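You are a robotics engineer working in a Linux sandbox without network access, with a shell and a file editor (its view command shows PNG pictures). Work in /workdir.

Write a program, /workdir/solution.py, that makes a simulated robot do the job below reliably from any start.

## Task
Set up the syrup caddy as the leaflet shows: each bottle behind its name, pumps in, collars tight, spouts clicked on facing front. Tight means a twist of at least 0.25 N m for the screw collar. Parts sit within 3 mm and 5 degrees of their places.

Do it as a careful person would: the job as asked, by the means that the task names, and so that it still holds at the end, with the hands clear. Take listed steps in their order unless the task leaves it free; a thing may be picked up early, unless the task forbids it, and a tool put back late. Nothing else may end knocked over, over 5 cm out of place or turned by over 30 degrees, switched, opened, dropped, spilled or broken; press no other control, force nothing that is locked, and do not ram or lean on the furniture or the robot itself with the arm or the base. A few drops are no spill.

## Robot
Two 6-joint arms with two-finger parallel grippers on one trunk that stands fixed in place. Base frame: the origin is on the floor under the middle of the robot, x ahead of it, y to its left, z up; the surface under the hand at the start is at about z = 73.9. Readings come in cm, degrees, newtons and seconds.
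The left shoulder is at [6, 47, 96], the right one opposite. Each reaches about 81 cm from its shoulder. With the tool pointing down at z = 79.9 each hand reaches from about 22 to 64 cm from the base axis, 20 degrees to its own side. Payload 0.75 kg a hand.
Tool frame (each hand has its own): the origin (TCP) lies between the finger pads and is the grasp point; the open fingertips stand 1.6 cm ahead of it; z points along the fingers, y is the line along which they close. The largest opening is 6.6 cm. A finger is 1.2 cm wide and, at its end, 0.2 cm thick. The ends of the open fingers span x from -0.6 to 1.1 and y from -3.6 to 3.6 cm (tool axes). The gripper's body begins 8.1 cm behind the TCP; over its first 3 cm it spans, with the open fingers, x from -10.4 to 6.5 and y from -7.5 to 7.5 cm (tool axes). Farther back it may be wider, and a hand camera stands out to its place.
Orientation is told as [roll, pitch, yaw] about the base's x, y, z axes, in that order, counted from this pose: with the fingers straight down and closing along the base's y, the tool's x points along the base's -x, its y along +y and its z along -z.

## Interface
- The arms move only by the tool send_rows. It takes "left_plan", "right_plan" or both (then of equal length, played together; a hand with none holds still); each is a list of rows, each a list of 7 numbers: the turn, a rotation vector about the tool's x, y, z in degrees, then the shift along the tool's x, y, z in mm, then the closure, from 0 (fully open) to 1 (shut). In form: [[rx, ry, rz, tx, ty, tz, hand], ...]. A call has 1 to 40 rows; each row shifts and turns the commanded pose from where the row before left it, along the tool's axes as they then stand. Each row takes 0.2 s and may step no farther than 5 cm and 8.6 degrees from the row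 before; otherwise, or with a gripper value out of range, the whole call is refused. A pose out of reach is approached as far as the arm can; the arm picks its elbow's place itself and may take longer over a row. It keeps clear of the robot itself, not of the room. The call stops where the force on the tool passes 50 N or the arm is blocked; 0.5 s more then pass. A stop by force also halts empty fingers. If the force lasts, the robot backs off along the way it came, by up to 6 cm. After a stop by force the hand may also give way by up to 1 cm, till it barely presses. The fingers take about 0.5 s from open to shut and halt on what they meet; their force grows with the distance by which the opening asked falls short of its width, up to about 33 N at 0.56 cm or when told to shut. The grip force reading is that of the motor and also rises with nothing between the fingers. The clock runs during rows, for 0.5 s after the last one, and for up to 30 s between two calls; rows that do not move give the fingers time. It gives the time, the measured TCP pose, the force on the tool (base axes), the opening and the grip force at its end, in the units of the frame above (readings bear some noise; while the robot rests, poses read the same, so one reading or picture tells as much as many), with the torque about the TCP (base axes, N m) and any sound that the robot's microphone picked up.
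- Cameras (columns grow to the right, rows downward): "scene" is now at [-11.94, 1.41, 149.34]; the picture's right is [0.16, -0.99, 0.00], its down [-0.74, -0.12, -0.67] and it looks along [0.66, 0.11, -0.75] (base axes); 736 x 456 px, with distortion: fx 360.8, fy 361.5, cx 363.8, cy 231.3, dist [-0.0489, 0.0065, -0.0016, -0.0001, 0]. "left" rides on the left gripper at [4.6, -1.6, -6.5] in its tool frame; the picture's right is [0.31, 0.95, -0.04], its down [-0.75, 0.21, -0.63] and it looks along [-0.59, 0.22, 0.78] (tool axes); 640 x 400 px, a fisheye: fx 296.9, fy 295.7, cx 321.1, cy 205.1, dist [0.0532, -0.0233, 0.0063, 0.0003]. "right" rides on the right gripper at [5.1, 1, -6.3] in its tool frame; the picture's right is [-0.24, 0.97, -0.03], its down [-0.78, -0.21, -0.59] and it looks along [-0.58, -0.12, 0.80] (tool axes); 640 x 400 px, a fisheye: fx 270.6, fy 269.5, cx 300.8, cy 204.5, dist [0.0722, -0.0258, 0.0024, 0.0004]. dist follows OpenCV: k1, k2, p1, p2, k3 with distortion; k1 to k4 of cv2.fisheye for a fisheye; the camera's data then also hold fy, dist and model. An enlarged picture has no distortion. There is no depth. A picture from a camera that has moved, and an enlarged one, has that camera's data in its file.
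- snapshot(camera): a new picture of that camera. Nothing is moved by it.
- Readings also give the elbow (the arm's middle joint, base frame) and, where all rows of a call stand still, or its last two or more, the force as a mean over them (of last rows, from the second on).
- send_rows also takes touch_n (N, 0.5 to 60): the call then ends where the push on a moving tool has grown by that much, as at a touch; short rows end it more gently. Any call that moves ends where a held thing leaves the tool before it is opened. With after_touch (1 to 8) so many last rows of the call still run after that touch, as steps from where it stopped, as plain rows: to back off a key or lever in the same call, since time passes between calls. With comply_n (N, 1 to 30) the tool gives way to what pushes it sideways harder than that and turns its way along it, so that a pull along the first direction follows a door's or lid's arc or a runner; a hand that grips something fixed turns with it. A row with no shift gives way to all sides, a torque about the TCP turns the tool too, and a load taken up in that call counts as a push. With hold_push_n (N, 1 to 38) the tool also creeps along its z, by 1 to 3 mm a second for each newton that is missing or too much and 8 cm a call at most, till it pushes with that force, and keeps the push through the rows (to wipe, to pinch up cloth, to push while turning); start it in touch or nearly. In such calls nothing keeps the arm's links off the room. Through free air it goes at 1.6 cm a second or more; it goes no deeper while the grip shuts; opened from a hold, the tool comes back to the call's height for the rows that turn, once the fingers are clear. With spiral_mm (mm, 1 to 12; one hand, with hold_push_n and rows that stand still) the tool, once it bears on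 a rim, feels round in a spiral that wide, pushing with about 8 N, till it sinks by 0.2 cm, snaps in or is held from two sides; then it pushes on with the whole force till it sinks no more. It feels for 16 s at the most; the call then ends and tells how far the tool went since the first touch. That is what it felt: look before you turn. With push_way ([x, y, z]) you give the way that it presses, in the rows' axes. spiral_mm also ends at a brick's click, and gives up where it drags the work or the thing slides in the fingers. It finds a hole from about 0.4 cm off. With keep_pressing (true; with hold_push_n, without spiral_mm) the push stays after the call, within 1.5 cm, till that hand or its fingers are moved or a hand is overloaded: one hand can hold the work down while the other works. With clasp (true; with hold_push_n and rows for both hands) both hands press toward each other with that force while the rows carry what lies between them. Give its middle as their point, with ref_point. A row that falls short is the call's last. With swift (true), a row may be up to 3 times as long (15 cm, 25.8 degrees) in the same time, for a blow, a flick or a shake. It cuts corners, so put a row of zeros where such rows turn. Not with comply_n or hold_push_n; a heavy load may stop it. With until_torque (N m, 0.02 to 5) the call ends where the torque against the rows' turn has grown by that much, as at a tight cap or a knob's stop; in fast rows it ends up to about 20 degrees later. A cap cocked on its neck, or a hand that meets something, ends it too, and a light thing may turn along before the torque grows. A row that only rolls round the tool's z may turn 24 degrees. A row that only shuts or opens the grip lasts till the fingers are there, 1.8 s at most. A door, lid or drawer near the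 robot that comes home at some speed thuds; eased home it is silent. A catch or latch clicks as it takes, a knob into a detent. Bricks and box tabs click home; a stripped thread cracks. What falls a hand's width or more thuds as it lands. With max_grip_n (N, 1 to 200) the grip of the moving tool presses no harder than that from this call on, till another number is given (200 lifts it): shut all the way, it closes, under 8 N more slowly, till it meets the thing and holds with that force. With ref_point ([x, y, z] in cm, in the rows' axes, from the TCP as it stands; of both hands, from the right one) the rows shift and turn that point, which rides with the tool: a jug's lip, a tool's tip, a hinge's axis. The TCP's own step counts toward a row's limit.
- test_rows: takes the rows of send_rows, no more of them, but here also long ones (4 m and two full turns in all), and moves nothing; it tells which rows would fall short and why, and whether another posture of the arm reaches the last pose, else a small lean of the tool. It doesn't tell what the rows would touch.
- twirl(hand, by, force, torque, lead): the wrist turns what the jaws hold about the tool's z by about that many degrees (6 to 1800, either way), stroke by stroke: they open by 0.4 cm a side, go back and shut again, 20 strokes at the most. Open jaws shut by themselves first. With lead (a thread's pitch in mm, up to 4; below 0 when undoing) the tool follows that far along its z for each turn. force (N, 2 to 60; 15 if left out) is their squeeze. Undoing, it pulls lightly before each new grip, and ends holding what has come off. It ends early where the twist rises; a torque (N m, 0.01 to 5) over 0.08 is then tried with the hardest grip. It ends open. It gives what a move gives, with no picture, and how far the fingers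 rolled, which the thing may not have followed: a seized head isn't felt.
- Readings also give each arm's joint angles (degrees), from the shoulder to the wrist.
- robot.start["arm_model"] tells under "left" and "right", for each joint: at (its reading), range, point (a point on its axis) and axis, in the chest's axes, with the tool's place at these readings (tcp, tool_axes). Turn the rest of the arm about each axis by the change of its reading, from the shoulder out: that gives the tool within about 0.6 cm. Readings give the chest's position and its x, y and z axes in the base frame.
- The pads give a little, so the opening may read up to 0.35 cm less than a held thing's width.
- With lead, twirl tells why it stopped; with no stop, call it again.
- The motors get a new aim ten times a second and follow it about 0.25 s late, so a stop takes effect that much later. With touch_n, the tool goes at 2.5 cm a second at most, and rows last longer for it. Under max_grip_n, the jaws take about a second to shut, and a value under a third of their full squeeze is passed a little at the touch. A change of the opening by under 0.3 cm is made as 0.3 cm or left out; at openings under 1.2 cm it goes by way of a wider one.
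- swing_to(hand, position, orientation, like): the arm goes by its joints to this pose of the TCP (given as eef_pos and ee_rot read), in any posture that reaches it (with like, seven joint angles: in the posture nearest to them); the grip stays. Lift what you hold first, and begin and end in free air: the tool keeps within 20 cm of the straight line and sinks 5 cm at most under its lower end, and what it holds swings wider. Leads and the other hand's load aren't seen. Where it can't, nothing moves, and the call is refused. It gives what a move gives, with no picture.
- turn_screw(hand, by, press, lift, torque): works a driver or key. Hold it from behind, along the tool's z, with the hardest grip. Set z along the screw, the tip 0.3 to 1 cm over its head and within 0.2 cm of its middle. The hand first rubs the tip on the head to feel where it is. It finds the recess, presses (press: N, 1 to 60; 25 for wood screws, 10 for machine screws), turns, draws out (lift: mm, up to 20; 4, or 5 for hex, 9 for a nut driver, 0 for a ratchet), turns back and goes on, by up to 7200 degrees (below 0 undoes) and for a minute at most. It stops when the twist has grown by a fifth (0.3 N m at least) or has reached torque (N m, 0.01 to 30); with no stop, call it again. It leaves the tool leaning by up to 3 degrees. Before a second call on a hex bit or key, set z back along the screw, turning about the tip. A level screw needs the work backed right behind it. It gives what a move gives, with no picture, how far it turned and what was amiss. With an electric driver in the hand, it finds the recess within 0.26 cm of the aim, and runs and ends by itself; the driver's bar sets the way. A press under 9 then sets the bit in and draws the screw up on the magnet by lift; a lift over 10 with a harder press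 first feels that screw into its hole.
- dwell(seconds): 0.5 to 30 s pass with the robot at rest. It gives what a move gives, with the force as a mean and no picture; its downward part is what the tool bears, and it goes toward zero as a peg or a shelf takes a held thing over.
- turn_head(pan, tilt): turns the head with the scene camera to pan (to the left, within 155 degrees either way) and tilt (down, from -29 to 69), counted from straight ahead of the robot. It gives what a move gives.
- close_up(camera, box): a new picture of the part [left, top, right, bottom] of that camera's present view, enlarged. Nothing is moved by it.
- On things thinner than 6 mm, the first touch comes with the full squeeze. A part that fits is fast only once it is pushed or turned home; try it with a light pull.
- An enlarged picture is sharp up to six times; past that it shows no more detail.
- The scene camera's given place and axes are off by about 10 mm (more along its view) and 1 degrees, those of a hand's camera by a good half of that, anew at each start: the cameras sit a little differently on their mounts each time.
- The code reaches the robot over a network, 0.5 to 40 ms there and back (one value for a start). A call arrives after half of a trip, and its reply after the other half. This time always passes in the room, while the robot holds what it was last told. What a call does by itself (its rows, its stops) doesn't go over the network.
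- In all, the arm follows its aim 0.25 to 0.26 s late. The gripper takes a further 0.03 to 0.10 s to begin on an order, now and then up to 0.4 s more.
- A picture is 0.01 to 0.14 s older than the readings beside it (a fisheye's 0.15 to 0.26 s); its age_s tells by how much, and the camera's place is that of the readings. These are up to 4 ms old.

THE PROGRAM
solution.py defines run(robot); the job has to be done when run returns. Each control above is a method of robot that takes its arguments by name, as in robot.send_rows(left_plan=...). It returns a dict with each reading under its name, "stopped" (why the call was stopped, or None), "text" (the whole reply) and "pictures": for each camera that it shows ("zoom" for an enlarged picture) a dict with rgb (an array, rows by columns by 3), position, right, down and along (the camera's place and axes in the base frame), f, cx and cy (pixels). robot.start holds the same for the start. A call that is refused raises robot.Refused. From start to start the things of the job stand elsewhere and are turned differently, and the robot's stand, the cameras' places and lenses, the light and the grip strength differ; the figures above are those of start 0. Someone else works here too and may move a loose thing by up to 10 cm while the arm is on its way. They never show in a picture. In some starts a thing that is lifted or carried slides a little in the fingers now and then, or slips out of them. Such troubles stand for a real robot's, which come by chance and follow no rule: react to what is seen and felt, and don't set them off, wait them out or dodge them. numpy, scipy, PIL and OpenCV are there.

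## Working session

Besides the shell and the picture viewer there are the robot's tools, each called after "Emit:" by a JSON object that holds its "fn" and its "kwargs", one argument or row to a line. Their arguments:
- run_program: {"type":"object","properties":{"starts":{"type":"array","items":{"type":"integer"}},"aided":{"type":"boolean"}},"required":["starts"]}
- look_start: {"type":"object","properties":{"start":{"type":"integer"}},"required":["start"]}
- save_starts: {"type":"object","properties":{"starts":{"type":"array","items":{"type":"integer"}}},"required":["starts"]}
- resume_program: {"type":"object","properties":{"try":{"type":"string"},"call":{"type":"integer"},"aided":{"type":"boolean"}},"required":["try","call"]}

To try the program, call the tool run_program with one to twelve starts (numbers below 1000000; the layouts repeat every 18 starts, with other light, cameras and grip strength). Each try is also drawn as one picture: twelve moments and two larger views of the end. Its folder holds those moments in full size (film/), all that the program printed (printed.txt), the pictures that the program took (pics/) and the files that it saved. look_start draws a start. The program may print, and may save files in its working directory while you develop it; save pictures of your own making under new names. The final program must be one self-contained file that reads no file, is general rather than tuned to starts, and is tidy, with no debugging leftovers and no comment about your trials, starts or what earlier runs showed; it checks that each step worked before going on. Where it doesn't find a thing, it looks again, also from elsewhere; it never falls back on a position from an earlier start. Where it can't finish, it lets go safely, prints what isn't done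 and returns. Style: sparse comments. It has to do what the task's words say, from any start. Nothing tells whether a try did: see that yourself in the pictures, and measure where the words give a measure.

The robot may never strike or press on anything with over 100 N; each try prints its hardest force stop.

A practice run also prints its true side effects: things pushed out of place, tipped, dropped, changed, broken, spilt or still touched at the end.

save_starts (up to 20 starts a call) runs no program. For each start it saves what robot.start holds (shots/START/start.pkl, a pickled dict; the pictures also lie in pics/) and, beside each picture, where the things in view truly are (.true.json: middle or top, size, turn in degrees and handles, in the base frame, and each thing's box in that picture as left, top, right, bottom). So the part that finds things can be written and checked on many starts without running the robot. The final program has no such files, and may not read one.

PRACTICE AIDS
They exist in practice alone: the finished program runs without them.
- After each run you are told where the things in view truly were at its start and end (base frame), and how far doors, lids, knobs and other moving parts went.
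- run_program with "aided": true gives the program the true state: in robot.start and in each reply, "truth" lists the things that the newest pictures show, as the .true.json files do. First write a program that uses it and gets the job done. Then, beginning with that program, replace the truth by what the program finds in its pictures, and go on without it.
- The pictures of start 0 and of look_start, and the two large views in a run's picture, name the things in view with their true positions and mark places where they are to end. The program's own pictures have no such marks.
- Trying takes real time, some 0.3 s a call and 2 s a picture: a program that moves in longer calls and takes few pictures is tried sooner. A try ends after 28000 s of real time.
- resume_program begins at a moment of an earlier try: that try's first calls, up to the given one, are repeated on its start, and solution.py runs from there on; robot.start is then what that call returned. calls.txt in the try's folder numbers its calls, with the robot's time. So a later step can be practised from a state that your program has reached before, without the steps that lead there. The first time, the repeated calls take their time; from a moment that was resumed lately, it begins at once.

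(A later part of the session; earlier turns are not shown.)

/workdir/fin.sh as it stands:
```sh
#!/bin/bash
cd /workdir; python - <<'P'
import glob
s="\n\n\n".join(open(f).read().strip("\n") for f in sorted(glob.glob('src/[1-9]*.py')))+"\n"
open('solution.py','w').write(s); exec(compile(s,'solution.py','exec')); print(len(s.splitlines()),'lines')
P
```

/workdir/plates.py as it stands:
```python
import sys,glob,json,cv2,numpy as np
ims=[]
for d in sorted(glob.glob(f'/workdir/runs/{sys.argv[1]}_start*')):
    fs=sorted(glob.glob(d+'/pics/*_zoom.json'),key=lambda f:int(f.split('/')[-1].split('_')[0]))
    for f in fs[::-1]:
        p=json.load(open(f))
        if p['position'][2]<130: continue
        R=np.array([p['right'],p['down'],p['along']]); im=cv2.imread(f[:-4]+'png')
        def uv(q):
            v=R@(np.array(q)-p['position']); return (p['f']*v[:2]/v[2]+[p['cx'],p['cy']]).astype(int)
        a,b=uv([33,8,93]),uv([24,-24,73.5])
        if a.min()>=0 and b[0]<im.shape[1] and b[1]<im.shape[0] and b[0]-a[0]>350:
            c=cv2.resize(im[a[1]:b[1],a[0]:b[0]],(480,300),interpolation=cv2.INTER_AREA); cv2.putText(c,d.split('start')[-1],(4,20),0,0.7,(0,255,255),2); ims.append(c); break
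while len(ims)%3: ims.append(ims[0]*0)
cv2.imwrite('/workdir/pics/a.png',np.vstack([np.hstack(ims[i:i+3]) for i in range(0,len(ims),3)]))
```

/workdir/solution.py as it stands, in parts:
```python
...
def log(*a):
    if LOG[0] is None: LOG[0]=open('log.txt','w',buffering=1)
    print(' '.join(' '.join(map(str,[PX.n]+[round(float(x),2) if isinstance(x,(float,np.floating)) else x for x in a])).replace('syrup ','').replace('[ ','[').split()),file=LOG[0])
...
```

Emit:
{"fn": "run_program", "kwargs": {
  "starts": [339,341,343,336,337],
  "aided": true
}}

```text
start 339: the program ran to its end; ended at 332 s after 199 calls; force stops 0; side effects: none; picture: runs/060_start339/film.png
truly, at the start (base frame, cm): syrup caddy middle [56.7, -4.7, 77.3], turned -93.0 degrees; rose syrup bottle middle [53.8, 24.3, 81.6], turned -105.0 degrees; syrup pump middle [64.7, -24.6, 83.2], turned 168.0 degrees; melon syrup bottle middle [58.3, 31.0, 81.6], turned 171.0 degrees; syrup pump middle [64.8, -30.9, 83.2], turned 30.0 degrees; palm sugar syrup bottle middle [54.4, 16.5, 81.6], turned 173.0 degrees; syrup pump middle [64.9, -37.2, 83.2], turned 143.0 degrees; screw collar middle [58.4, -23.2, 76.4], turned -65.0 degrees; pump spout middle [51.8, -23.1, 76.9], turned 96.0 degrees; screw collar middle [56.2, -31.8, 76.4], turned 4.0 degrees; pump spout middle [49.7, -31.2, 76.9], turned -170.0 degrees; screw collar middle [58.9, -39.2, 76.4], turned -104.0 degrees; pump spout middle [50.9, -39.3, 76.9], turned 106.0 degrees; napkin middle [51.3, 49.3, 76.7], its own corners [[51.6, 47.5, 74.8], [55.9, 40.3, 75.8], [53.6, 38.6, 74.8], [40.3, 57.3, 74.8]], 31% lying open; pump stand middle [57.9, -31.0, 80.6], turned -89.0 degrees
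truly, at the end (base frame, cm): syrup caddy middle [31.3, -8.4, 77.3], turned -92.0 degrees; rose syrup bottle middle [54.0, 25.6, 81.6], turned -102.0 degrees; syrup pump middle [64.7, -24.6, 83.2], turned 168.0 degrees; melon syrup bottle middle [58.1, 32.6, 81.6], turned 175.0 degrees; syrup pump middle [64.8, -30.9, 83.2], turned 30.0 degrees; palm sugar syrup bottle middle [55.0, 17.8, 81.6], turned 176.0 degrees; syrup pump middle [64.9, -37.2, 83.2], turned 143.0 degrees; screw collar middle [58.4, -23.2, 76.4], turned -65.0 degrees; pump spout middle [51.8, -23.1, 76.9], turned 96.0 degrees; screw collar middle [56.2, -31.8, 76.4], turned 4.0 degrees; pump spout middle [49.7, -31.2, 76.9], turned -170.0 degrees; screw collar middle [58.9, -39.2, 76.4], turned -104.0 degrees; pump spout middle [50.9, -39.3, 76.9], turned 106.0 degrees; napkin middle [51.3, 49.3, 76.7], its own corners [[51.6, 47.5, 74.8], [56.1, 39.9, 76.4], [53.4, 38.5, 74.8], [40.3, 57.3, 74.8]], 31% lying open

start 341: the program ran to its end; ended at 48 s after 39 calls; force stops 0; side effects: none; picture: runs/060_start341/film.png
truly, at the start (base frame, cm): syrup caddy middle [55.7, -6.6, 76.2], turned -70.0 degrees; rose syrup bottle middle [53.9, 26.5, 80.2], turned -119.0 degrees; syrup pump middle [63.8, -26.0, 81.6], turned -13.0 degrees; palm sugar syrup bottle middle [51.2, 19.9, 80.2], turned 91.0 degrees; syrup pump middle [63.6, -31.8, 81.6], turned 144.0 degrees; melon syrup bottle middle [52.6, 13.7, 80.2], turned 6.0 degrees; syrup pump middle [63.3, -37.6, 81.6], turned 28.0 degrees; screw collar middle [58.8, -25.5, 75.4], turned -27.0 degrees; pump spout middle [51.6, -25.5, 75.8], turned 118.0 degrees; screw collar middle [56.4, -31.4, 75.4], turned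 41.0 degrees; pump spout middle [52.2, -31.8, 75.8], turned 158.0 degrees; screw collar middle [56.6, -36.3, 75.4], turned -128.0 degrees; pump spout middle [50.8, -38.3, 75.8], turned 72.0 degrees; bottle board middle [53.5, 20.0, 74.4], turned -84.0 degrees; pump stand middle [57.1, -31.5, 79.2], turned -92.0 degrees
truly, at the end (base frame, cm): syrup caddy middle [55.7, -6.6, 76.2], turned -70.0 degrees; rose syrup bottle middle [53.9, 26.5, 80.2], turned -119.0 degrees; syrup pump middle [63.8, -26.0, 81.6], turned -13.0 degrees; palm sugar syrup bottle middle [51.2, 19.9, 80.2], turned 91.0 degrees; syrup pump middle [63.6, -31.8, 81.6], turned 144.0 degrees; melon syrup bottle middle [52.6, 13.7, 80.2], turned 6.0 degrees; syrup pump middle [63.3, -37.6, 81.6], turned 28.0 degrees; screw collar middle [58.8, -25.5, 75.4], turned -27.0 degrees; pump spout middle [51.6, -25.5, 75.8], turned 118.0 degrees; screw collar middle [56.4, -31.4, 75.4], turned 41.0 degrees; pump spout middle [52.2, -31.8, 75.8], turned 158.0 degrees; screw collar middle [56.6, -36.3, 75.4], turned -128.0 degrees; pump spout middle [50.8, -38.3, 75.8], turned 72.0 degrees; napkin middle [50.4, 50.0, 75.7], its own corners [[50.6, 48.2, 73.8], [54.9, 41.0, 74.8], [52.6, 39.3, 73.8], [39.5, 58.2, 73.8]], 31% lying open

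start 343: the program ran to its end; ended at 49 s after 39 calls; force stops 0; side effects: none; picture: runs/060_start343/film.png
truly, at the start (base frame, cm): syrup caddy middle [54.5, -9.9, 76.3], turned -71.0 degrees; rose syrup bottle middle [56.9, 11.7, 80.5], turned 0.0 degrees; syrup pump middle [64.2, -32.3, 82.0], turned -114.0 degrees; melon syrup bottle middle [58.3, 26.5, 80.5], turned -180.0 degrees; syrup pump middle [63.0, -38.4, 82.0], turned -97.0 degrees; palm sugar syrup bottle middle [55.1, 19.8, 80.5], turned 93.0 degrees; syrup pump middle [61.8, -44.5, 82.0], turned 50.0 degrees; screw collar middle [59.2, -31.1, 75.4], turned -67.0 degrees; pump spout middle [50.9, -30.5, 75.9], turned 68.0 degrees; screw collar middle [59.0, -35.9, 75.4], turned -9.0 degrees; pump spout middle [48.2, -36.2, 75.9], turned 153.0 degrees; screw collar middle [55.4, -41.9, 75.4], turned 169.0 degrees; pump spout middle [49.0, -41.9, 75.9], turned 88.0 degrees; pump stand middle [56.3, -37.1, 79.5], turned -101.0 degrees
truly, at the end (base frame, cm): syrup caddy middle [54.5, -9.9, 76.3], turned -71.0 degrees; rose syrup bottle middle [56.9, 11.7, 80.5], turned 0.0 degrees; syrup pump middle [64.2, -32.3, 82.0], turned -114.0 degrees; melon syrup bottle middle [58.3, 26.5, 80.5], turned -180.0 degrees; syrup pump middle [63.0, -38.4, 82.0], turned -97.0 degrees; palm sugar syrup bottle middle [55.1, 19.8, 80.5], turned 93.0 degrees; syrup pump middle [61.8, -44.5, 82.0], turned 50.0 degrees; screw collar middle [59.2, -31.1, 75.4], turned -67.0 degrees; pump spout middle [50.9, -30.5, 75.9], turned 68.0 degrees; screw collar middle [59.0, -35.9, 75.4], turned -9.0 degrees; pump spout middle [48.2, -36.2, 75.9], turned 153.0 degrees; screw collar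 middle [55.4, -41.9, 75.4], turned 169.0 degrees; pump spout middle [49.0, -41.9, 75.9], turned 88.0 degrees; napkin middle [50.2, 45.1, 75.6], its own corners [[50.4, 43.2, 73.7], [54.6, 36.0, 74.8], [52.2, 34.3, 73.7], [39.4, 53.4, 73.7]], 31% lying open; pump stand middle [56.3, -37.1, 79.5], turned -101.0 degrees

start 336: the program ran to its end; ended at 273 s after 163 calls; force stops 0; side effects: none; picture: runs/060_start336/film.png
truly, at the start (base frame, cm): syrup caddy middle [53.5, -2.8, 77.1], turned -88.0 degrees; palm sugar syrup bottle middle [52.5, 25.5, 81.0], turned 105.0 degrees; syrup pump middle [65.2, -23.4, 82.4], turned -116.0 degrees; melon syrup bottle middle [49.5, 30.9, 81.0], turned 15.0 degrees; syrup pump middle [64.3, -29.0, 82.4], turned 19.0 degrees; rose syrup bottle middle [52.3, 16.9, 81.0], turned -146.0 degrees; syrup pump middle [63.5, -34.6, 82.4], turned -85.0 degrees; screw collar middle [60.0, -21.6, 76.3], turned 113.0 degrees; pump spout middle [53.1, -18.6, 76.7], turned 155.0 degrees; screw collar middle [58.5, -26.9, 76.3], turned -41.0 degrees; pump spout middle [52.2, -26.2, 76.7], turned 73.0 degrees; screw collar middle [57.5, -34.6, 76.3], turned 123.0 degrees; pump spout middle [52.5, -31.5, 76.7], turned 90.0 degrees; pump stand middle [58.2, -28.0, 80.1], turned -99.0 degrees; bottle board middle [51.6, 25.2, 75.3], turned -75.0 degrees
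truly, at the end (base frame, cm): syrup caddy middle [30.7, -7.8, 77.1], turned -90.0 degrees; palm sugar syrup bottle middle [52.5, 25.5, 81.0], turned 105.0 degrees; syrup pump middle [65.2, -23.4, 82.4], turned -116.0 degrees; melon syrup bottle middle [49.5, 30.9, 81.0], turned 15.0 degrees; syrup pump middle [64.3, -29.0, 82.4], turned 19.0 degrees; rose syrup bottle middle [52.3, 16.9, 81.0], turned -146.0 degrees; syrup pump middle [63.5, -34.6, 82.4], turned -85.0 degrees; screw collar middle [60.0, -21.6, 76.3], turned 113.0 degrees; pump spout middle [53.1, -18.6, 76.7], turned 155.0 degrees; screw collar middle [58.5, -26.9, 76.3], turned -41.0 degrees; pump spout middle [52.2, -26.2, 76.7], turned 73.0 degrees; screw collar middle [57.5, -34.6, 76.3], turned 123.0 degrees; pump spout middle [52.5, -31.5, 76.7], turned 90.0 degrees; napkin middle [45.9, 51.2, 76.7], its own corners [[46.2, 49.4, 74.8], [51.0, 42.4, 75.8], [48.8, 40.6, 74.8], [34.5, 58.6, 74.8]], 31% lying open

start 337: the program ran to its end; ended at 263 s after 160 calls; force stops 0; side effects: none; picture: runs/060_start337/film.png
truly, at the start (base frame, cm): syrup caddy middle [52.1, -4.2, 77.3], turned -97.0 degrees; rose syrup bottle middle [54.6, 16.7, 81.3], turned 101.0 degrees; syrup pump middle [64.4, -25.0, 82.8], turned 65.0 degrees; palm sugar syrup bottle middle [50.8, 24.1, 81.3], turned -117.0 degrees; syrup pump middle [63.9, -30.9, 82.8], turned -143.0 degrees; melon syrup bottle middle [50.4, 32.2, 81.3], turned -114.0 degrees; syrup pump middle [63.4, -36.9, 82.8], turned 49.0 degrees; screw collar middle [59.5, -24.5, 76.4], turned 21.0 degrees; pump spout middle [51.2, -25.3, 76.9], turned 94.0 degrees; screw collar middle [57.9, -29.3, 76.4],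 turned 130.0 degrees; pump spout middle [51.4, -29.9, 76.9], turned 124.0 degrees; screw collar middle [57.8, -35.5, 76.4], turned 119.0 degrees; pump spout middle [48.3, -36.2, 76.9], turned -133.0 degrees; pump stand middle [57.4, -30.4, 80.4], turned -95.0 degrees; bottle board middle [52.6, 24.0, 75.4], turned -80.0 degrees
truly, at the end (base frame, cm): syrup caddy middle [30.2, -8.0, 77.3], turned -90.0 degrees; rose syrup bottle middle [54.6, 16.8, 81.3], turned 101.0 degrees; syrup pump middle [64.4, -25.0, 82.8], turned 65.0 degrees; palm sugar syrup bottle middle [50.8, 24.2, 81.3], turned -116.0 degrees; syrup pump middle [63.9, -30.9, 82.8], turned -143.0 degrees; melon syrup bottle middle [50.3, 32.4, 81.3], turned -114.0 degrees; syrup pump middle [63.4, -36.9, 82.8], turned 49.0 degrees; screw collar middle [59.5, -24.5, 76.4], turned 21.0 degrees; pump spout middle [51.2, -25.3, 76.9], turned 94.0 degrees; screw collar middle [57.9, -29.3, 76.4], turned 130.0 degrees; pump spout middle [51.4, -29.9, 76.9], turned 124.0 degrees; screw collar middle [57.8, -35.5, 76.4], turned 119.0 degrees; pump spout middle [48.3, -36.2, 76.9], turned -133.0 degrees; napkin middle [47.8, 50.7, 76.7], its own corners [[48.1, 48.9, 74.8], [52.6, 41.8, 75.9], [50.3, 40.0, 74.8], [36.6, 58.5, 74.9]], 31% lying open
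```

```bash
cd /workdir; for s in 339 341 343 336 337; do echo == $s; grep "PRINT\|GAVE" runs/060_start$s/log.txt | cut -c1-130; grep Traceback runs/060_start$s/log.txt | rev | cut -c1-330 | rev; done
```

```text
== 339
73 PRINT grip True right (10.82, 48, 0) [64.31 0.45 74.71] yaw -1.6 lean 0.0
88 PRINT grip True right (10.82, 44, 0) [64.19 0.43 74.7 ] yaw -1.7 lean 0.0
114 PRINT grip False right (3.91, 36, 0) [55.92 -3.92 74.71] yaw -9.6 lean 0.0
129 PRINT grip False right (3.91, 36, 0) [55.89 -3.88 74.76] yaw -9.6 lean 0.0
155 PRINT grip False right (3.91, 12, 0) [44.97 -3.96 74.76] yaw -10.8 lean 0.0
170 PRINT grip False right (3.91, 12, 0) [44.9 -3.89 74.76] yaw -10.8 lean 0.0
199 PRINT end [30.98 -8.12 74.73] yaw -2.0 lean 0.0
== 341
== 343
== 336
75 PRINT grip True right (10.82, 44, 15) [63.42 1.59 74.66] yaw 12.1 lean 0.0
90 PRINT grip True right (10.82, 44, 15) [63.33 1.46 74.52] yaw 12.0 lean 0.0
116 PRINT grip False right (3.91, 24, 0) [52.95 -2.15 74.52] yaw 11.1 lean 0.0
131 PRINT grip False right (3.91, 24, 0) [52.95 -2.12 74.54] yaw 11.1 lean 0.0
163 PRINT end [30.54 -7.9 74.54] yaw 0.3 lean 0.0
== 337
71 PRINT grip False right (10.82, 44, 0) [61.18 -0.47 74.72] yaw -8.5 lean 0.0
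86 PRINT grip False right (10.82, 44, 0) [61.21 -0.38 74.7 ] yaw -8.5 lean 0.0
112 PRINT grip False right (3.91, 16, 0) [52.48 -4.58 74.7 ] yaw -15.6 lean 0.0
127 PRINT grip False right (3.91, 16, 0) [52.5 -4.56 74.63] yaw -15.6 lean 0.0
160 PRINT end [30.92 -7.77 74.6 ] yaw -0.1 lean 0.0bash: rev: command not found
bash: rev: command not found
bash: rev: command not found
bash: rev: command not found
bash: rev: command not found
bash: rev: command not found
bash: rev: command not found
bash: rev: command not found
bash: rev: command not found
bash: rev: command not found
```

```bash
cd /workdir && for s in 341 343; do grep Traceback runs/060_start$s/log.txt | tail -c 420; echo; done
```

```text
39 Traceback (most recent call last): File "solution.py", line 2397, in run try: main(PX) ~~~~^^^^ File "solution.py", line 2420, in main try: job.draw_caddy() ~~~~~~~~~~~~~~^^ File "solution.py", line 1763, in draw_caddy self.come_to(arm, up(caddy.T @ grips[0], 6)) ~~~~~^^^ IndexError: list index out of range

39 Traceback (most recent call last): File "solution.py", line 2397, in run try: main(PX) ~~~~^^^^ File "solution.py", line 2420, in main try: job.draw_caddy() ~~~~~~~~~~~~~~^^ File "solution.py", line 1763, in draw_caddy self.come_to(arm, up(caddy.T @ grips[0], 6)) ~~~~~^^^ IndexError: list index out of range
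```

```bash
cd /workdir && ./fin.sh && cp solution.py old/final_061.py && awk 'length>135' solution.py | wc -l && grep -c "open(\|pickle\|truth\|log(" solution.py; grep -n "log(" solution.py | head
```

```text
2266 lines
3
3
278:        contrast = np.linalg.norm(np.log((inner + 15) / (outer + 15)), axis=2)[:, 1:-1]
366:        colour = np.log(cv2.GaussianBlur(view.rgb, (0, 0), 1.1) + 30)
1103:        warmth = np.log(red / blue)
```

Emit:
{"fn": "run_program", "kwargs": {
  "starts": [347,348,349,350,351,352,353,354,355,356,357,358]
}}

```text
start 347: the program ran to its end; ended at 1658 s after 1047 calls; force stops 0; side effects: none; picture: runs/061_start347/film.png
truly, at the start (base frame, cm): syrup caddy middle [54.0, -10.2, 76.3], turned -72.0 degrees; palm sugar syrup bottle middle [50.0, 17.7, 80.2], turned -151.0 degrees; syrup pump middle [60.4, -33.0, 81.5], turned 53.0 degrees; rose syrup bottle middle [53.4, 25.8, 80.2], turned -110.0 degrees; syrup pump middle [59.9, -38.7, 81.5], turned -96.0 degrees; melon syrup bottle middle [47.8, 11.0, 80.2], turned 67.0 degrees; syrup pump middle [59.4, -44.4, 81.5], turned -28.0 degrees; screw collar middle [56.3, -32.4, 75.5], turned 21.0 degrees; pump spout middle [48.8, -32.5, 75.9], turned 83.0 degrees; screw collar middle [52.2, -38.9, 75.5], turned -78.0 degrees; pump spout middle [46.5, -37.6, 75.9], turned -169.0 degrees; screw collar middle [53.3, -45.8, 75.5], turned 147.0 degrees; pump spout middle [48.3, -43.0, 75.9], turned 121.0 degrees; bottle board middle [51.0, 18.0, 74.5], turned -103.0 degrees; pump stand middle [53.6, -38.2, 79.2], turned -95.0 degrees
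truly, at the end (base frame, cm): syrup caddy middle [30.3, -8.3, 76.3], turned -90.0 degrees; palm sugar syrup bottle middle [30.3, -0.9, 80.3], turned 179.0 degrees; syrup pump middle [30.3, -15.7, 82.9], turned 90.0 degrees; rose syrup bottle middle [30.3, -8.3, 80.3], turned 178.0 degrees; syrup pump middle [30.4, -8.2, 82.9], turned -52.0 degrees; melon syrup bottle middle [30.3, -15.7, 80.3], turned 88.0 degrees; syrup pump middle [30.2, -1.0, 82.9], turned 20.0 degrees; screw collar middle [30.3, -8.3, 85.5], turned -158.0 degrees; pump spout middle [28.9, -15.7, 89.4], turned -89.0 degrees; screw collar middle [30.3, -0.9, 85.5], turned 150.0 degrees; pump spout middle [28.8, -0.9, 89.4], turned -90.0 degrees; screw collar middle [30.3, -15.7, 85.5], turned 20.0 degrees; pump spout middle [29.0, -8.2, 89.4], turned -91.0 degrees; napkin middle [45.9, 43.3, 75.8], its own corners [[46.2, 41.4, 73.9], [50.6, 34.3, 75.0], [48.4, 32.6, 73.9], [34.8, 51.2, 74.0]], 31% lying open; pump stand middle [53.2, -38.1, 79.2], turned -95.0 degrees
add_part: the collar is not where it was seen
The caddy is set up.

start 348: the program ran to its end; ended at 1429 s after 921 calls; force stops 0; side effects: none; picture: runs/061_start348/film.png
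truly, at the start (base frame, cm): syrup caddy middle [56.1, -9.1, 77.4], turned -72.0 degrees; palm sugar syrup bottle middle [52.9, 10.4, 81.6], turned -51.0 degrees; syrup pump middle [59.7, -28.3, 83.1], turned -44.0 degrees; rose syrup bottle middle [49.2, 25.9, 81.6], turned -124.0 degrees; syrup pump middle [61.4, -34.2, 83.1], turned -172.0 degrees; melon syrup bottle middle [50.8, 18.2, 81.6], turned -147.0 degrees; syrup pump middle [63.2, -40.2, 83.1], turned -47.0 degrees; screw collar middle [54.1, -27.7, 76.5], turned 46.0 degrees; pump spout middle [47.2, -31.9, 76.9], turned 94.0 degrees; screw collar middle [56.0, -34.9, 76.5], turned 76.0 degrees; pump spout middle [47.7, -38.7, 76.9], turned -136.0 degrees; screw collar middle [56.4, -43.0, 76.5], turned 146.0 degrees; pump spout middle [49.7, -45.7, 76.9], turned 141.0 degrees; napkin middle [49.3, 45.0, 76.7], its own corners [[49.5, 43.2, 74.8], [53.7, 35.9, 75.9], [51.4, 34.3, 74.8], [38.5, 53.3, 74.8]], 31% lying open; pump stand middle [54.9, -36.1, 80.6], turned -74.0 degrees
truly, at the end (base frame, cm): syrup caddy middle [30.6, -7.6, 77.4], turned -90.0 degrees; palm sugar syrup bottle middle [30.5, 0.4, 81.8], turned -92.0 degrees; syrup pump middle [30.5, 0.4, 84.5], turned 0.0 degrees; rose syrup bottle middle [30.5, -7.7, 81.8], turned 179.0 degrees; syrup pump middle [30.6, -7.7, 84.5], turned -137.0 degrees; melon syrup bottle middle [30.6, -15.7, 81.8], turned 178.0 degrees; syrup pump middle [30.7, -15.7, 84.5], turned 10.0 degrees; screw collar middle [30.5, 0.4, 87.4], turned 177.0 degrees; pump spout middle [29.0, 0.3, 91.6], turned -87.0 degrees; screw collar middle [30.5, -7.7, 87.4], turned 168.0 degrees; pump spout middle [29.1, -15.7, 91.6], turned -89.0 degrees; screw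 collar middle [30.6, -15.7, 87.4], turned -125.0 degrees; pump spout middle [29.0, -7.7, 91.6], turned -90.0 degrees; napkin middle [49.3, 45.0, 76.7], its own corners [[49.5, 43.2, 74.8], [53.7, 35.9, 75.9], [51.4, 34.3, 74.8], [38.5, 53.3, 74.8]], 31% lying open; pump stand middle [54.9, -36.1, 80.6], turned -74.0 degrees
The caddy is set up.

start 349: the program ran to its end; ended at 1513 s after 988 calls; force stops 0; side effects: none; picture: runs/061_start349/film.png
truly, at the start (base frame, cm): syrup caddy middle [52.7, -6.4, 76.1], turned -79.0 degrees; palm sugar syrup bottle middle [49.3, 13.6, 80.2], turned 67.0 degrees; syrup pump middle [62.8, -26.6, 81.6], turned 137.0 degrees; melon syrup bottle middle [49.8, 21.9, 80.2], turned -15.0 degrees; syrup pump middle [62.7, -32.6, 81.6], turned -4.0 degrees; rose syrup bottle middle [53.2, 27.8, 80.2], turned -15.0 degrees; syrup pump middle [62.7, -38.6, 81.6], turned 41.0 degrees; screw collar middle [56.7, -26.6, 75.2], turned -142.0 degrees; pump spout middle [50.2, -26.5, 75.7], turned 90.0 degrees; screw collar middle [58.0, -31.1, 75.2], turned 123.0 degrees; pump spout middle [47.8, -32.2, 75.7], turned -3.0 degrees; screw collar middle [56.6, -36.8, 75.2], turned 31.0 degrees; pump spout middle [47.6, -38.2, 75.7], turned -75.0 degrees; bottle board middle [50.3, 20.8, 74.2], turned -115.0 degrees; pump stand middle [56.1, -32.6, 79.2], turned -91.0 degrees
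truly, at the end (base frame, cm): syrup caddy middle [30.4, -7.7, 76.1], turned -90.0 degrees; palm sugar syrup bottle middle [30.4, 0.1, 80.4], turned -2.0 degrees; syrup pump middle [30.4, -15.6, 83.0], turned -180.0 degrees; melon syrup bottle middle [30.5, -7.7, 80.4], turned -91.0 degrees; syrup pump middle [30.4, -7.7, 83.0], turned 32.0 degrees; rose syrup bottle middle [30.5, -15.6, 80.4], turned -92.0 degrees; syrup pump middle [30.5, 0.1, 83.0], turned 99.0 degrees; screw collar middle [30.5, -7.7, 85.8], turned -43.0 degrees; pump spout middle [28.9, -7.8, 89.9], turned -89.0 degrees; screw collar middle [30.5, -15.6, 85.8], turned -160.0 degrees; pump spout middle [29.0, 0.1, 89.9], turned -89.0 degrees; screw collar middle [30.4, 0.1, 85.8], turned 67.0 degrees; pump spout middle [28.9, -15.6, 89.9], turned -90.0 degrees; napkin middle [46.7, 48.6, 75.5], its own corners [[47.0, 46.7, 73.6], [51.6, 39.7, 74.7], [49.4, 37.9, 73.6], [35.4, 56.2, 73.6]], 31% lying open
add_part: the fingers missed the collar
The caddy is set up.

start 350: the program ran to its end; ended at 1528 s after 985 calls; force stops 0; side effects: none; picture: runs/061_start350/film.png
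truly, at the start (base frame, cm): syrup caddy middle [58.8, -5.4, 76.3], turned -90.0 degrees; palm sugar syrup bottle middle [56.2, 24.3, 80.4], turned 105.0 degrees; syrup pump middle [63.8, -24.7, 81.8], turned 104.0 degrees; rose syrup bottle middle [55.3, 31.9, 80.4], turned -157.0 degrees; syrup pump middle [63.7, -30.5, 81.8], turned 161.0 degrees; melon syrup bottle middle [53.1, 16.0, 80.4], turned 168.0 degrees; syrup pump middle [63.6, -36.4, 81.8], turned -95.0 degrees; screw collar middle [55.2, -23.3, 75.5], turned 113.0 degrees; pump spout middle [49.9, -25.1, 76.0], turned 145.0 degrees; screw collar middle [57.9, -29.4, 75.5], turned 72.0 degrees; pump spout middle [51.4, -30.3, 76.0], turned -43.0 degrees; screw collar middle [55.9, -34.7, 75.5], turned -33.0 degrees; pump spout middle [50.5, -36.8, 76.0], turned 8.0 degrees; pump stand middle [57.3, -30.4, 79.4], turned -91.0 degrees; bottle board middle [54.9, 24.7, 74.5], turned -100.0 degrees
truly, at the end (base frame, cm): syrup caddy middle [30.4, -8.0, 76.3], turned -90.0 degrees; palm sugar syrup bottle middle [30.5, -0.5, 80.5], turned 88.0 degrees; syrup pump middle [30.4, -15.7, 83.1], turned 141.0 degrees; rose syrup bottle middle [30.4, -8.1, 80.5], turned 178.0 degrees; syrup pump middle [30.4, -8.1, 83.1], turned -159.0 degrees; melon syrup bottle middle [30.3, -15.7, 80.5], turned 89.0 degrees; syrup pump middle [30.4, -0.5, 83.1], turned -39.0 degrees; screw collar middle [30.5, -0.5, 85.8], turned -141.0 degrees; pump spout middle [29.0, -0.5, 89.8], turned -91.0 degrees; screw collar middle [30.3, -15.7, 85.8], turned -179.0 degrees; pump spout middle [28.9, -8.0, 89.8], turned -91.0 degrees; screw collar middle [30.4, -8.1, 85.8], turned 96.0 degrees; pump spout middle [28.9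, -15.7, 89.8], turned -89.0 degrees; napkin middle [48.7, 50.0, 75.9], its own corners [[49.0, 48.2, 74.0], [53.6, 41.1, 75.0], [51.4, 39.4, 74.0], [37.5, 57.7, 74.0]], 31% lying open
add_part: the spout is not where it was seen
The caddy is set up.

start 351: the program ran to its end; ended at 1532 s after 992 calls; force stops 0; side effects: none; picture: runs/061_start351/film.png
truly, at the start (base frame, cm): syrup caddy middle [52.7, -10.5, 75.8], turned -82.0 degrees; rose syrup bottle middle [56.9, 10.6, 80.2], turned -94.0 degrees; syrup pump middle [58.9, -30.3, 81.8], turned -156.0 degrees; melon syrup bottle middle [57.3, 25.7, 80.5], turned -75.0 degrees; syrup pump middle [59.8, -36.7, 81.8], turned 140.0 degrees; palm sugar syrup bottle middle [58.0, 18.0, 80.2], turned 71.0 degrees; syrup pump middle [60.7, -43.0, 81.8], turned 54.0 degrees; screw collar middle [52.4, -31.3, 74.9], turned 111.0 degrees; pump spout middle [44.7, -32.3, 75.4], turned 93.0 degrees; screw collar middle [53.5, -36.4, 74.9], turned 148.0 degrees; pump spout middle [44.7, -38.2, 75.4], turned -159.0 degrees; screw collar middle [52.9, -46.3, 74.9], turned 155.0 degrees; pump spout middle [46.7, -44.3, 75.4], turned 111.0 degrees; pump stand middle [52.8, -37.7, 79.1], turned -82.0 degrees; napkin middle [52.8, 42.8, 75.1], its own corners [[52.9, 41.0, 73.2], [56.7, 33.5, 74.2], [54.3, 32.0, 73.2], [42.5, 51.7, 73.2]], 31% lying open
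truly, at the end (base frame, cm): syrup caddy middle [30.1, -7.8, 75.8], turned -90.0 degrees; rose syrup bottle middle [30.1, 0.6, 80.4], turned 178.0 degrees; syrup pump middle [30.1, 0.5, 83.3], turned -124.0 degrees; melon syrup bottle middle [30.2, -7.7, 80.4], turned -91.0 degrees; syrup pump middle [30.1, -7.7, 83.3], turned 175.0 degrees; palm sugar syrup bottle middle [30.1, -16.2, 80.4], turned 90.0 degrees; syrup pump middle [30.1, -16.1, 83.3], turned 111.0 degrees; screw collar middle [30.1, 0.6, 86.2], turned 153.0 degrees; pump spout middle [28.5, 0.5, 90.6], turned -89.0 degrees; screw collar middle [30.1, -16.2, 86.2], turned -168.0 degrees; pump spout middle [28.5, -16.1, 90.6], turned -90.0 degrees; screw collar middle [30.2, -7.7, 86.2], turned -142.0 degrees; pump spout middle [28.5, -7.7, 90.6], turned -90.0 degrees; napkin middle [52.8, 42.8, 75.1], its own corners [[52.9, 41.0, 73.2], [56.7, 33.5, 74.2], [54.3, 32.0, 73.2], [42.5, 51.7, 73.2]], 31% lying open; pump stand middle [52.8, -37.6, 79.1], turned -82.0 degrees
add_part: the left arm was stopped: stopped in row 6 (left hand): the held thing left the tool; the commanded pose is now the measured one
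The caddy is set up.

start 352: the program ran to its end; ended at 1606 s after 1004 calls; force stops 0; side effects: none; picture: runs/061_start352/film.png
truly, at the start (base frame, cm): syrup caddy middle [50.3, -5.0, 76.2], turned -64.0 degrees; rose syrup bottle middle [53.2, 30.3, 80.3], turned 28.0 degrees; syrup pump middle [60.1, -25.2, 81.8], turned -130.0 degrees; melon syrup bottle middle [53.5, 22.5, 80.3], turned 100.0 degrees; syrup pump middle [61.7, -31.0, 81.8], turned -81.0 degrees; palm sugar syrup bottle middle [51.1, 15.8, 80.3], turned -102.0 degrees; syrup pump middle [63.2, -36.9, 81.8], turned 51.0 degrees; screw collar middle [53.7, -25.1, 75.3], turned -60.0 degrees; pump spout middle [47.8, -28.4, 75.8], turned 105.0 degrees; screw collar middle [57.1, -30.0, 75.3], turned -12.0 degrees; pump spout middle [47.1, -34.5, 75.8], turned 30.0 degrees; screw collar middle [58.2, -37.7, 75.3], turned -114.0 degrees; pump spout middle [52.0, -39.6, 75.8], turned 131.0 degrees; bottle board middle [52.1, 23.1, 74.3], turned -98.0 degrees; pump stand middle [55.2, -32.7, 79.3], turned -75.0 degrees
truly, at the end (base frame, cm): syrup caddy middle [31.0, -7.9, 76.2], turned -90.0 degrees; rose syrup bottle middle [31.0, 0.0, 80.5], turned 0.0 degrees; syrup pump middle [30.9, 0.0, 83.2], turned -88.0 degrees; melon syrup bottle middle [31.0, -7.8, 80.5], turned 89.0 degrees; syrup pump middle [30.9, -7.8, 83.2], turned -43.0 degrees; palm sugar syrup bottle middle [30.9, -15.8, 80.5], turned 178.0 degrees; syrup pump middle [30.9, -15.8, 83.2], turned 85.0 degrees; screw collar middle [31.0, 0.0, 86.0], turned -63.0 degrees; pump spout middle [29.4, -7.8, 90.2], turned -91.0 degrees; screw collar middle [31.0, -7.8, 86.0], turned 4.0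 degrees; pump spout middle [29.4, 0.0, 90.2], turned -90.0 degrees; screw collar middle [30.9, -15.8, 86.0], turned -98.0 degrees; pump spout middle [29.4, -15.7, 90.2], turned -91.0 degrees; napkin middle [48.5, 48.2, 75.6], its own corners [[48.7, 46.4, 73.7], [53.0, 39.2, 74.7], [50.7, 37.5, 73.7], [37.6, 56.4, 73.7]], 31% lying open
tighten: the collar is not to be seen on its bottle
The caddy is set up.

start 353: the program ran to its end; ended at 1531 s after 973 calls; force stops 0; side effects: none; picture: runs/061_start353/film.png
truly, at the start (base frame, cm): syrup caddy middle [52.2, -1.1, 77.2], turned -98.0 degrees; rose syrup bottle middle [55.4, 20.2, 81.5], turned 127.0 degrees; syrup pump middle [59.4, -22.1, 83.2], turned -123.0 degrees; melon syrup bottle middle [51.0, 26.2, 81.5], turned -159.0 degrees; syrup pump middle [61.1, -28.3, 83.2], turned -43.0 degrees; palm sugar syrup bottle middle [49.0, 33.9, 81.5], turned 175.0 degrees; syrup pump middle [62.8, -34.5, 83.2], turned 51.0 degrees; screw collar middle [53.4, -25.1, 76.3], turned -172.0 degrees; pump spout middle [45.3, -25.5, 76.8], turned 97.0 degrees; screw collar middle [54.7, -31.5, 76.3], turned 85.0 degrees; pump spout middle [47.3, -31.0, 76.8], turned -128.0 degrees; screw collar middle [58.4, -35.9, 76.3], turned -51.0 degrees; pump spout middle [50.2, -36.6, 76.8], turned 102.0 degrees; pump stand middle [54.3, -30.2, 80.5], turned -75.0 degrees; bottle board middle [51.9, 26.9, 75.1], turned -74.0 degrees
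truly, at the end (base frame, cm): syrup caddy middle [30.3, -7.4, 77.2], turned -91.0 degrees; rose syrup bottle middle [30.5, 0.9, 81.8], turned 87.0 degrees; melon syrup bottle middle [30.2, -7.5, 81.8], turned 178.0 degrees; syrup pump middle [30.2, -7.5, 84.6], turned -5.0 degrees; palm sugar syrup bottle middle [30.1, -15.8, 81.8], turned 87.0 degrees; syrup pump middle [30.1, -15.8, 84.6], turned 87.0 degrees; screw collar middle [30.5, 0.9, 87.6], turned -127.0 degrees; pump spout middle [28.8, 0.9, 92.0], turned -91.0 degrees; screw collar middle [30.1, -15.8, 87.6], turned 97.0 degrees; pump spout middle [28.6, -7.5, 92.0], turned -91.0 degrees; screw collar middle [30.2, -7.5, 87.6], turned -9.0 degrees; pump spout middle [28.5, -15.7, 92.0], turned -92.0 degrees; napkin middle [45.8, 51.7, 76.5], its own corners [[46.1, 49.9, 74.6], [50.5, 42.7, 75.6], [48.2, 41.0, 74.6], [34.8, 59.7, 74.6]], 31% lying open
add_part: the collar is not where it was seen
The caddy is set up.

start 354: the program ran to its end; ended at 1516 s after 942 calls; force stops 0; side effects: none; picture: runs/061_start354/film.png
truly, at the start (base frame, cm): syrup caddy middle [53.5, -2.8, 77.1], turned -88.0 degrees; palm sugar syrup bottle middle [52.5, 25.5, 81.0], turned 105.0 degrees; syrup pump middle [65.2, -23.4, 82.4], turned -116.0 degrees; melon syrup bottle middle [49.5, 30.9, 81.0], turned 15.0 degrees; syrup pump middle [64.3, -29.0, 82.4], turned 19.0 degrees; rose syrup bottle middle [52.3, 16.9, 81.0], turned -146.0 degrees; syrup pump middle [63.5, -34.6, 82.4], turned -85.0 degrees; screw collar middle [60.0, -21.6, 76.3], turned 113.0 degrees; pump spout middle [53.1, -18.6, 76.7], turned 155.0 degrees; screw collar middle [58.5, -26.9, 76.3], turned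 -41.0 degrees; pump spout middle [52.2, -26.2, 76.7], turned 73.0 degrees; screw collar middle [57.5, -34.6, 76.3], turned 123.0 degrees; pump spout middle [52.5, -31.5, 76.7], turned 90.0 degrees; bottle board middle [51.6, 25.2, 75.3], turned -75.0 degrees; pump stand middle [58.2, -28.0, 80.1], turned -99.0 degrees
truly, at the end (base frame, cm): syrup caddy middle [31.2, -8.2, 77.1], turned -90.0 degrees; palm sugar syrup bottle middle [31.2, -0.8, 81.2], turned 87.0 degrees; syrup pump middle [31.2, -15.6, 83.7], turned -82.0 degrees; melon syrup bottle middle [31.3, -8.2, 81.2], turned -2.0 degrees; syrup pump middle [31.3, -8.2, 83.7], turned 48.0 degrees; rose syrup bottle middle [31.2, -15.6, 81.2], turned -179.0 degrees; syrup pump middle [31.2, -0.8, 83.7], turned -48.0 degrees; screw collar middle [31.2, -15.6, 86.4], turned 106.0 degrees; pump spout middle [29.8, -15.6, 90.2], turned -91.0 degrees; screw collar middle [31.3, -8.2, 86.4], turned -19.0 degrees; pump spout middle [29.7, -0.9, 90.2], turned -87.0 degrees; screw collar middle [31.2, -0.8, 86.4], turned 128.0 degrees; pump spout middle [29.8, -8.2, 90.2], turned -89.0 degrees; napkin middle [45.9, 51.2, 76.7], its own corners [[46.2, 49.4, 74.8], [51.0, 42.4, 75.8], [48.8, 40.6, 74.8], [34.5, 58.6, 74.8]], 31% lying open
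The caddy is set up.

start 355: the program ran to its end; ended at 1401 s after 909 calls; force stops 0; side effects: none; picture: runs/061_start355/film.png
truly, at the start (base frame, cm): syrup caddy middle [52.1, -4.2, 77.3], turned -97.0 degrees; rose syrup bottle middle [54.6, 16.7, 81.3], turned 101.0 degrees; syrup pump middle [64.4, -25.0, 82.8], turned 65.0 degrees; palm sugar syrup bottle middle [50.8, 24.1, 81.3], turned -117.0 degrees; syrup pump middle [63.9, -30.9, 82.8], turned -143.0 degrees; melon syrup bottle middle [50.4, 32.2, 81.3], turned -114.0 degrees; syrup pump middle [63.4, -36.9, 82.8], turned 49.0 degrees; screw collar middle [59.5, -24.5, 76.4], turned 21.0 degrees; pump spout middle [51.2, -25.3, 76.9], turned 94.0 degrees; screw collar middle [57.9, -29.3, 76.4], turned 130.0 degrees; pump spout middle [51.4, -29.9, 76.9], turned 124.0 degrees; screw collar middle [57.8, -35.5, 76.4], turned 119.0 degrees; pump spout middle [48.3, -36.2, 76.9], turned -133.0 degrees; pump stand middle [57.4, -30.4, 80.4], turned -95.0 degrees; bottle board middle [52.6, 24.0, 75.4], turned -80.0 degrees
truly, at the end (base frame, cm): syrup caddy middle [29.7, -7.7, 77.3], turned -91.0 degrees; rose syrup bottle middle [29.8, 0.1, 81.6], turned 87.0 degrees; syrup pump middle [29.6, -15.5, 84.2], turned 102.0 degrees; palm sugar syrup bottle middle [29.7, -7.7, 81.6], turned 178.0 degrees; syrup pump middle [29.8, -7.7, 84.2], turned -107.0 degrees; melon syrup bottle middle [29.6, -15.4, 81.6], turned 177.0 degrees; syrup pump middle [29.8, 0.1, 84.2], turned 101.0 degrees; screw collar middle [29.6, -15.4, 87.0], turned 112.0 degrees; pump spout middle [28.3, -7.7, 91.0], turned -90.0 degrees; screw collar middle [29.8, 0.1, 87.0], turned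 141.0 degrees; pump spout middle [28.1, -15.4, 91.0], turned -92.0 degrees; screw collar middle [29.7, -7.7, 87.0], turned -164.0 degrees; pump spout middle [28.3, 0.1, 91.0], turned -91.0 degrees; napkin middle [47.8, 50.7, 76.7], its own corners [[48.1, 48.9, 74.8], [52.6, 41.8, 75.9], [50.3, 40.0, 74.8], [36.6, 58.5, 74.9]], 31% lying open
The caddy is set up.

start 356: the program ran to its end; ended at 1418 s after 909 calls; force stops 0; side effects: none; picture: runs/061_start356/film.png
truly, at the start (base frame, cm): syrup caddy middle [52.0, -11.3, 76.9], turned -86.0 degrees; palm sugar syrup bottle middle [50.2, 25.4, 80.9], turned 78.0 degrees; syrup pump middle [61.3, -34.8, 82.4], turned 63.0 degrees; melon syrup bottle middle [51.0, 17.8, 80.9], turned -46.0 degrees; syrup pump middle [59.6, -40.5, 82.4], turned 80.0 degrees; rose syrup bottle middle [51.3, 9.1, 80.9], turned 177.0 degrees; syrup pump middle [57.9, -46.2, 82.4], turned -126.0 degrees; screw collar middle [56.7, -32.8, 76.0], turned -32.0 degrees; pump spout middle [49.6, -32.7, 76.5], turned 75.0 degrees; screw collar middle [52.7, -40.8, 76.0], turned 129.0 degrees; pump spout middle [47.0, -37.5, 76.5], turned -159.0 degrees; screw collar middle [52.4, -45.9, 76.0], turned 120.0 degrees; pump spout middle [44.4, -44.0, 76.5], turned 71.0 degrees; napkin middle [47.3, 42.4, 76.3], its own corners [[47.5, 40.6, 74.4], [51.9, 33.4, 75.5], [49.6, 31.7, 74.4], [36.2, 50.4, 74.5]], 31% lying open; pump stand middle [53.3, -38.6, 79.9], turned -107.0 degrees
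truly, at the end (base frame, cm): syrup caddy middle [30.9, -7.7, 76.9], turned -91.0 degrees; palm sugar syrup bottle middle [31.0, 0.0, 81.1], turned -2.0 degrees; syrup pump middle [30.8, -15.4, 83.8], turned 102.0 degrees; melon syrup bottle middle [30.9, -7.8, 81.1], turned -92.0 degrees; syrup pump middle [30.9, -7.7, 83.8], turned 138.0 degrees; rose syrup bottle middle [30.8, -15.4, 81.1], turned 178.0 degrees; syrup pump middle [31.1, 0.0, 83.8], turned -69.0 degrees; screw collar middle [30.8, -15.4, 86.5], turned -8.0 degrees; pump spout middle [29.3, -15.4, 90.6], turned -89.0 degrees; screw collar middle [30.9, -7.8, 86.5], turned -174.0 degrees; pump spout middle [29.4, -7.7, 90.6], turned -91.0 degrees; screw collar middle [31.0, 0.0, 86.5], turned 152.0 degrees; pump spout middle [29.6, 0.0, 90.6], turned -89.0 degrees; napkin middle [47.3, 42.4, 76.3], its own corners [[47.5, 40.6, 74.4], [51.9, 33.4, 75.5], [49.6, 31.7, 74.4], [36.2, 50.4, 74.5]], 31% lying open; pump stand middle [53.2, -38.6, 79.9], turned -107.0 degrees
The caddy is set up.

start 357: the program ran to its end; ended at 1433 s after 927 calls; force stops 0; side effects: none; picture: runs/061_start357/film.png
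truly, at the start (base frame, cm): syrup caddy middle [56.7, -4.7, 77.3], turned -93.0 degrees; rose syrup bottle middle [53.8, 24.4, 81.6], turned -105.0 degrees; syrup pump middle [64.7, -24.6, 83.2], turned 168.0 degrees; melon syrup bottle middle [58.3, 31.1, 81.6], turned 171.0 degrees; syrup pump middle [64.8, -30.9, 83.2], turned 30.0 degrees; palm sugar syrup bottle middle [54.4, 16.5, 81.6], turned 173.0 degrees; syrup pump middle [64.9, -37.2, 83.2], turned 143.0 degrees; screw collar middle [58.4, -23.2, 76.4], turned -65.0 degrees; pump spout middle [51.8, -23.1, 76.9], turned 96.0 degrees; screw collar middle [56.2, -31.8, 76.4], turned 4.0 degrees; pump spout middle [49.7, -31.2, 76.9], turned -170.0 degrees; screw collar middle [58.9, -39.2, 76.4], turned -104.0 degrees; pump spout middle [50.9, -39.3, 76.9], turned 106.0 degrees; bottle board middle [55.6, 23.9, 75.3], turned -104.0 degrees
truly, at the end (base frame, cm): syrup caddy middle [31.5, -7.7, 77.3], turned -93.0 degrees; rose syrup bottle middle [31.9, 0.5, 81.9], turned 176.0 degrees; syrup pump middle [31.8, 0.5, 84.6], turned -134.0 degrees; melon syrup bottle middle [31.5, -7.7, 81.9], turned 85.0 degrees; syrup pump middle [31.5, -7.6, 84.6], turned 80.0 degrees; palm sugar syrup bottle middle [31.1, -15.9, 81.9], turned 175.0 degrees; syrup pump middle [31.1, -15.9, 84.6], turned -180.0 degrees; screw collar middle [31.5, -7.7, 87.6], turned -28.0 degrees; pump spout middle [29.5, -15.9, 91.8], turned -92.0 degrees; screw collar middle [31.9, 0.5, 87.6], turned 45.0 degrees; pump spout middle [29.9, -7.5, 91.8], turned -93.0 degrees; screw collar middle [31.1, -15.9, 87.6], turned -44.0 degrees; pump spout middle [30.2, 0.6, 91.8], turned -93.0 degrees; napkin middle [51.3, 49.3, 76.7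], its own corners [[51.6, 47.5, 74.8], [55.9, 40.3, 75.8], [53.6, 38.6, 74.8], [40.3, 57.3, 74.8]], 31% lying open
add_part: the fingers missed the collar
The caddy is set up.

start 358: the program ran to its end; ended at 1524 s after 964 calls; force stops 0; side effects: none; picture: runs/061_start358/film.png
truly, at the start (base frame, cm): syrup caddy middle [59.7, -6.2, 76.8], turned -80.0 degrees; palm sugar syrup bottle middle [51.4, 16.4, 80.9], turned 68.0 degrees; syrup pump middle [65.7, -27.6, 82.4], turned -99.0 degrees; melon syrup bottle middle [55.5, 29.5, 80.9], turned 110.0 degrees; syrup pump middle [64.9, -33.5, 82.4], turned -32.0 degrees; rose syrup bottle middle [52.6, 22.4, 80.9], turned 159.0 degrees; syrup pump middle [64.0, -39.5, 82.4], turned -166.0 degrees; screw collar middle [60.7, -26.4, 76.0], turned -118.0 degrees; pump spout middle [53.2, -25.7, 76.4], turned -102.0 degrees; screw collar middle [59.7, -32.1, 76.0], turned -4.0 degrees; pump spout middle [51.8, -30.6, 76.4], turned 7.0 degrees; screw collar middle [56.3, -38.5, 76.0], turned -158.0 degrees; pump spout middle [51.5, -38.6, 76.4], turned -153.0 degrees; bottle board middle [52.6, 22.4, 74.9], turned -112.0 degrees; pump stand middle [58.3, -32.6, 79.9], turned -98.0 degrees
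truly, at the end (base frame, cm): syrup caddy middle [30.3, -7.8, 76.8], turned -90.0 degrees; palm sugar syrup bottle middle [30.2, 0.0, 81.1], turned 0.0 degrees; syrup pump middle [30.4, -15.6, 83.8], turned -58.0 degrees; melon syrup bottle middle [30.3, -7.8, 81.1], turned 88.0 degrees; syrup pump middle [30.3, -7.8, 83.8], turned 4.0 degrees; rose syrup bottle middle [30.3, -15.6, 81.1], turned 89.0 degrees; syrup pump middle [30.1, 0.0, 83.8], turned -103.0 degrees; screw collar middle [30.3, -15.6, 86.6], turned -142.0 degrees; pump spout middle [28.9, -15.6, 90.7], turned -90.0 degrees; screw collar middle [30.3, -7.8, 86.6], turned -10.0 degrees; pump spout middle [28.6, -0.1, 90.7], turned -89.0 degrees; screw collar middle [30.2, 0.0, 86.6], turned 152.0 degrees; pump spout middle [28.8, -7.8, 90.7], turned -90.0 degrees; napkin middle [48.6, 47.4, 76.2], its own corners [[48.9, 45.6, 74.4], [53.6, 38.6, 75.4], [51.4, 36.8, 74.4], [37.2, 54.9, 74.4]], 31% lying open
The caddy is set up.
```

```bash
cd /workdir && python plates.py 061 && python - <<'E'
from PIL import Image
ims=[Image.open(f'runs/061_start{s}/film.png').crop((0,600,640,1000)) for s in (351,352,353,357)]
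o=Image.new('RGB',(1280,800))
for i,m in enumerate(ims): o.paste(m,(640*(i%2),400*(i//2)))
o.save('pics/b.png')
E
cmp solution.py runs/061_start358/solution.py && echo same; sed -n '/def tighten/,/def click/p' solution.py | head -75
```

```text
same
    def tighten(self, k):
        """Screws a collar down; one that binds before the end of its thread is eased back."""
        bottle, pump, collar = self.stacks[k]
        if self.right.parked:
            self.follow_caddy()
        for _ in range(5):
            if self.wring(k):
                if self.thread_left(k) < 0.62:
                    bottle.T[:2, 3] = pump.T[:2, 3] = collar.at[:2]
                    self.tight.add(k)
                    return
                self.ease_back(collar)
        raise Trouble("the collar is not yet tight")

    def click(self, k):
```

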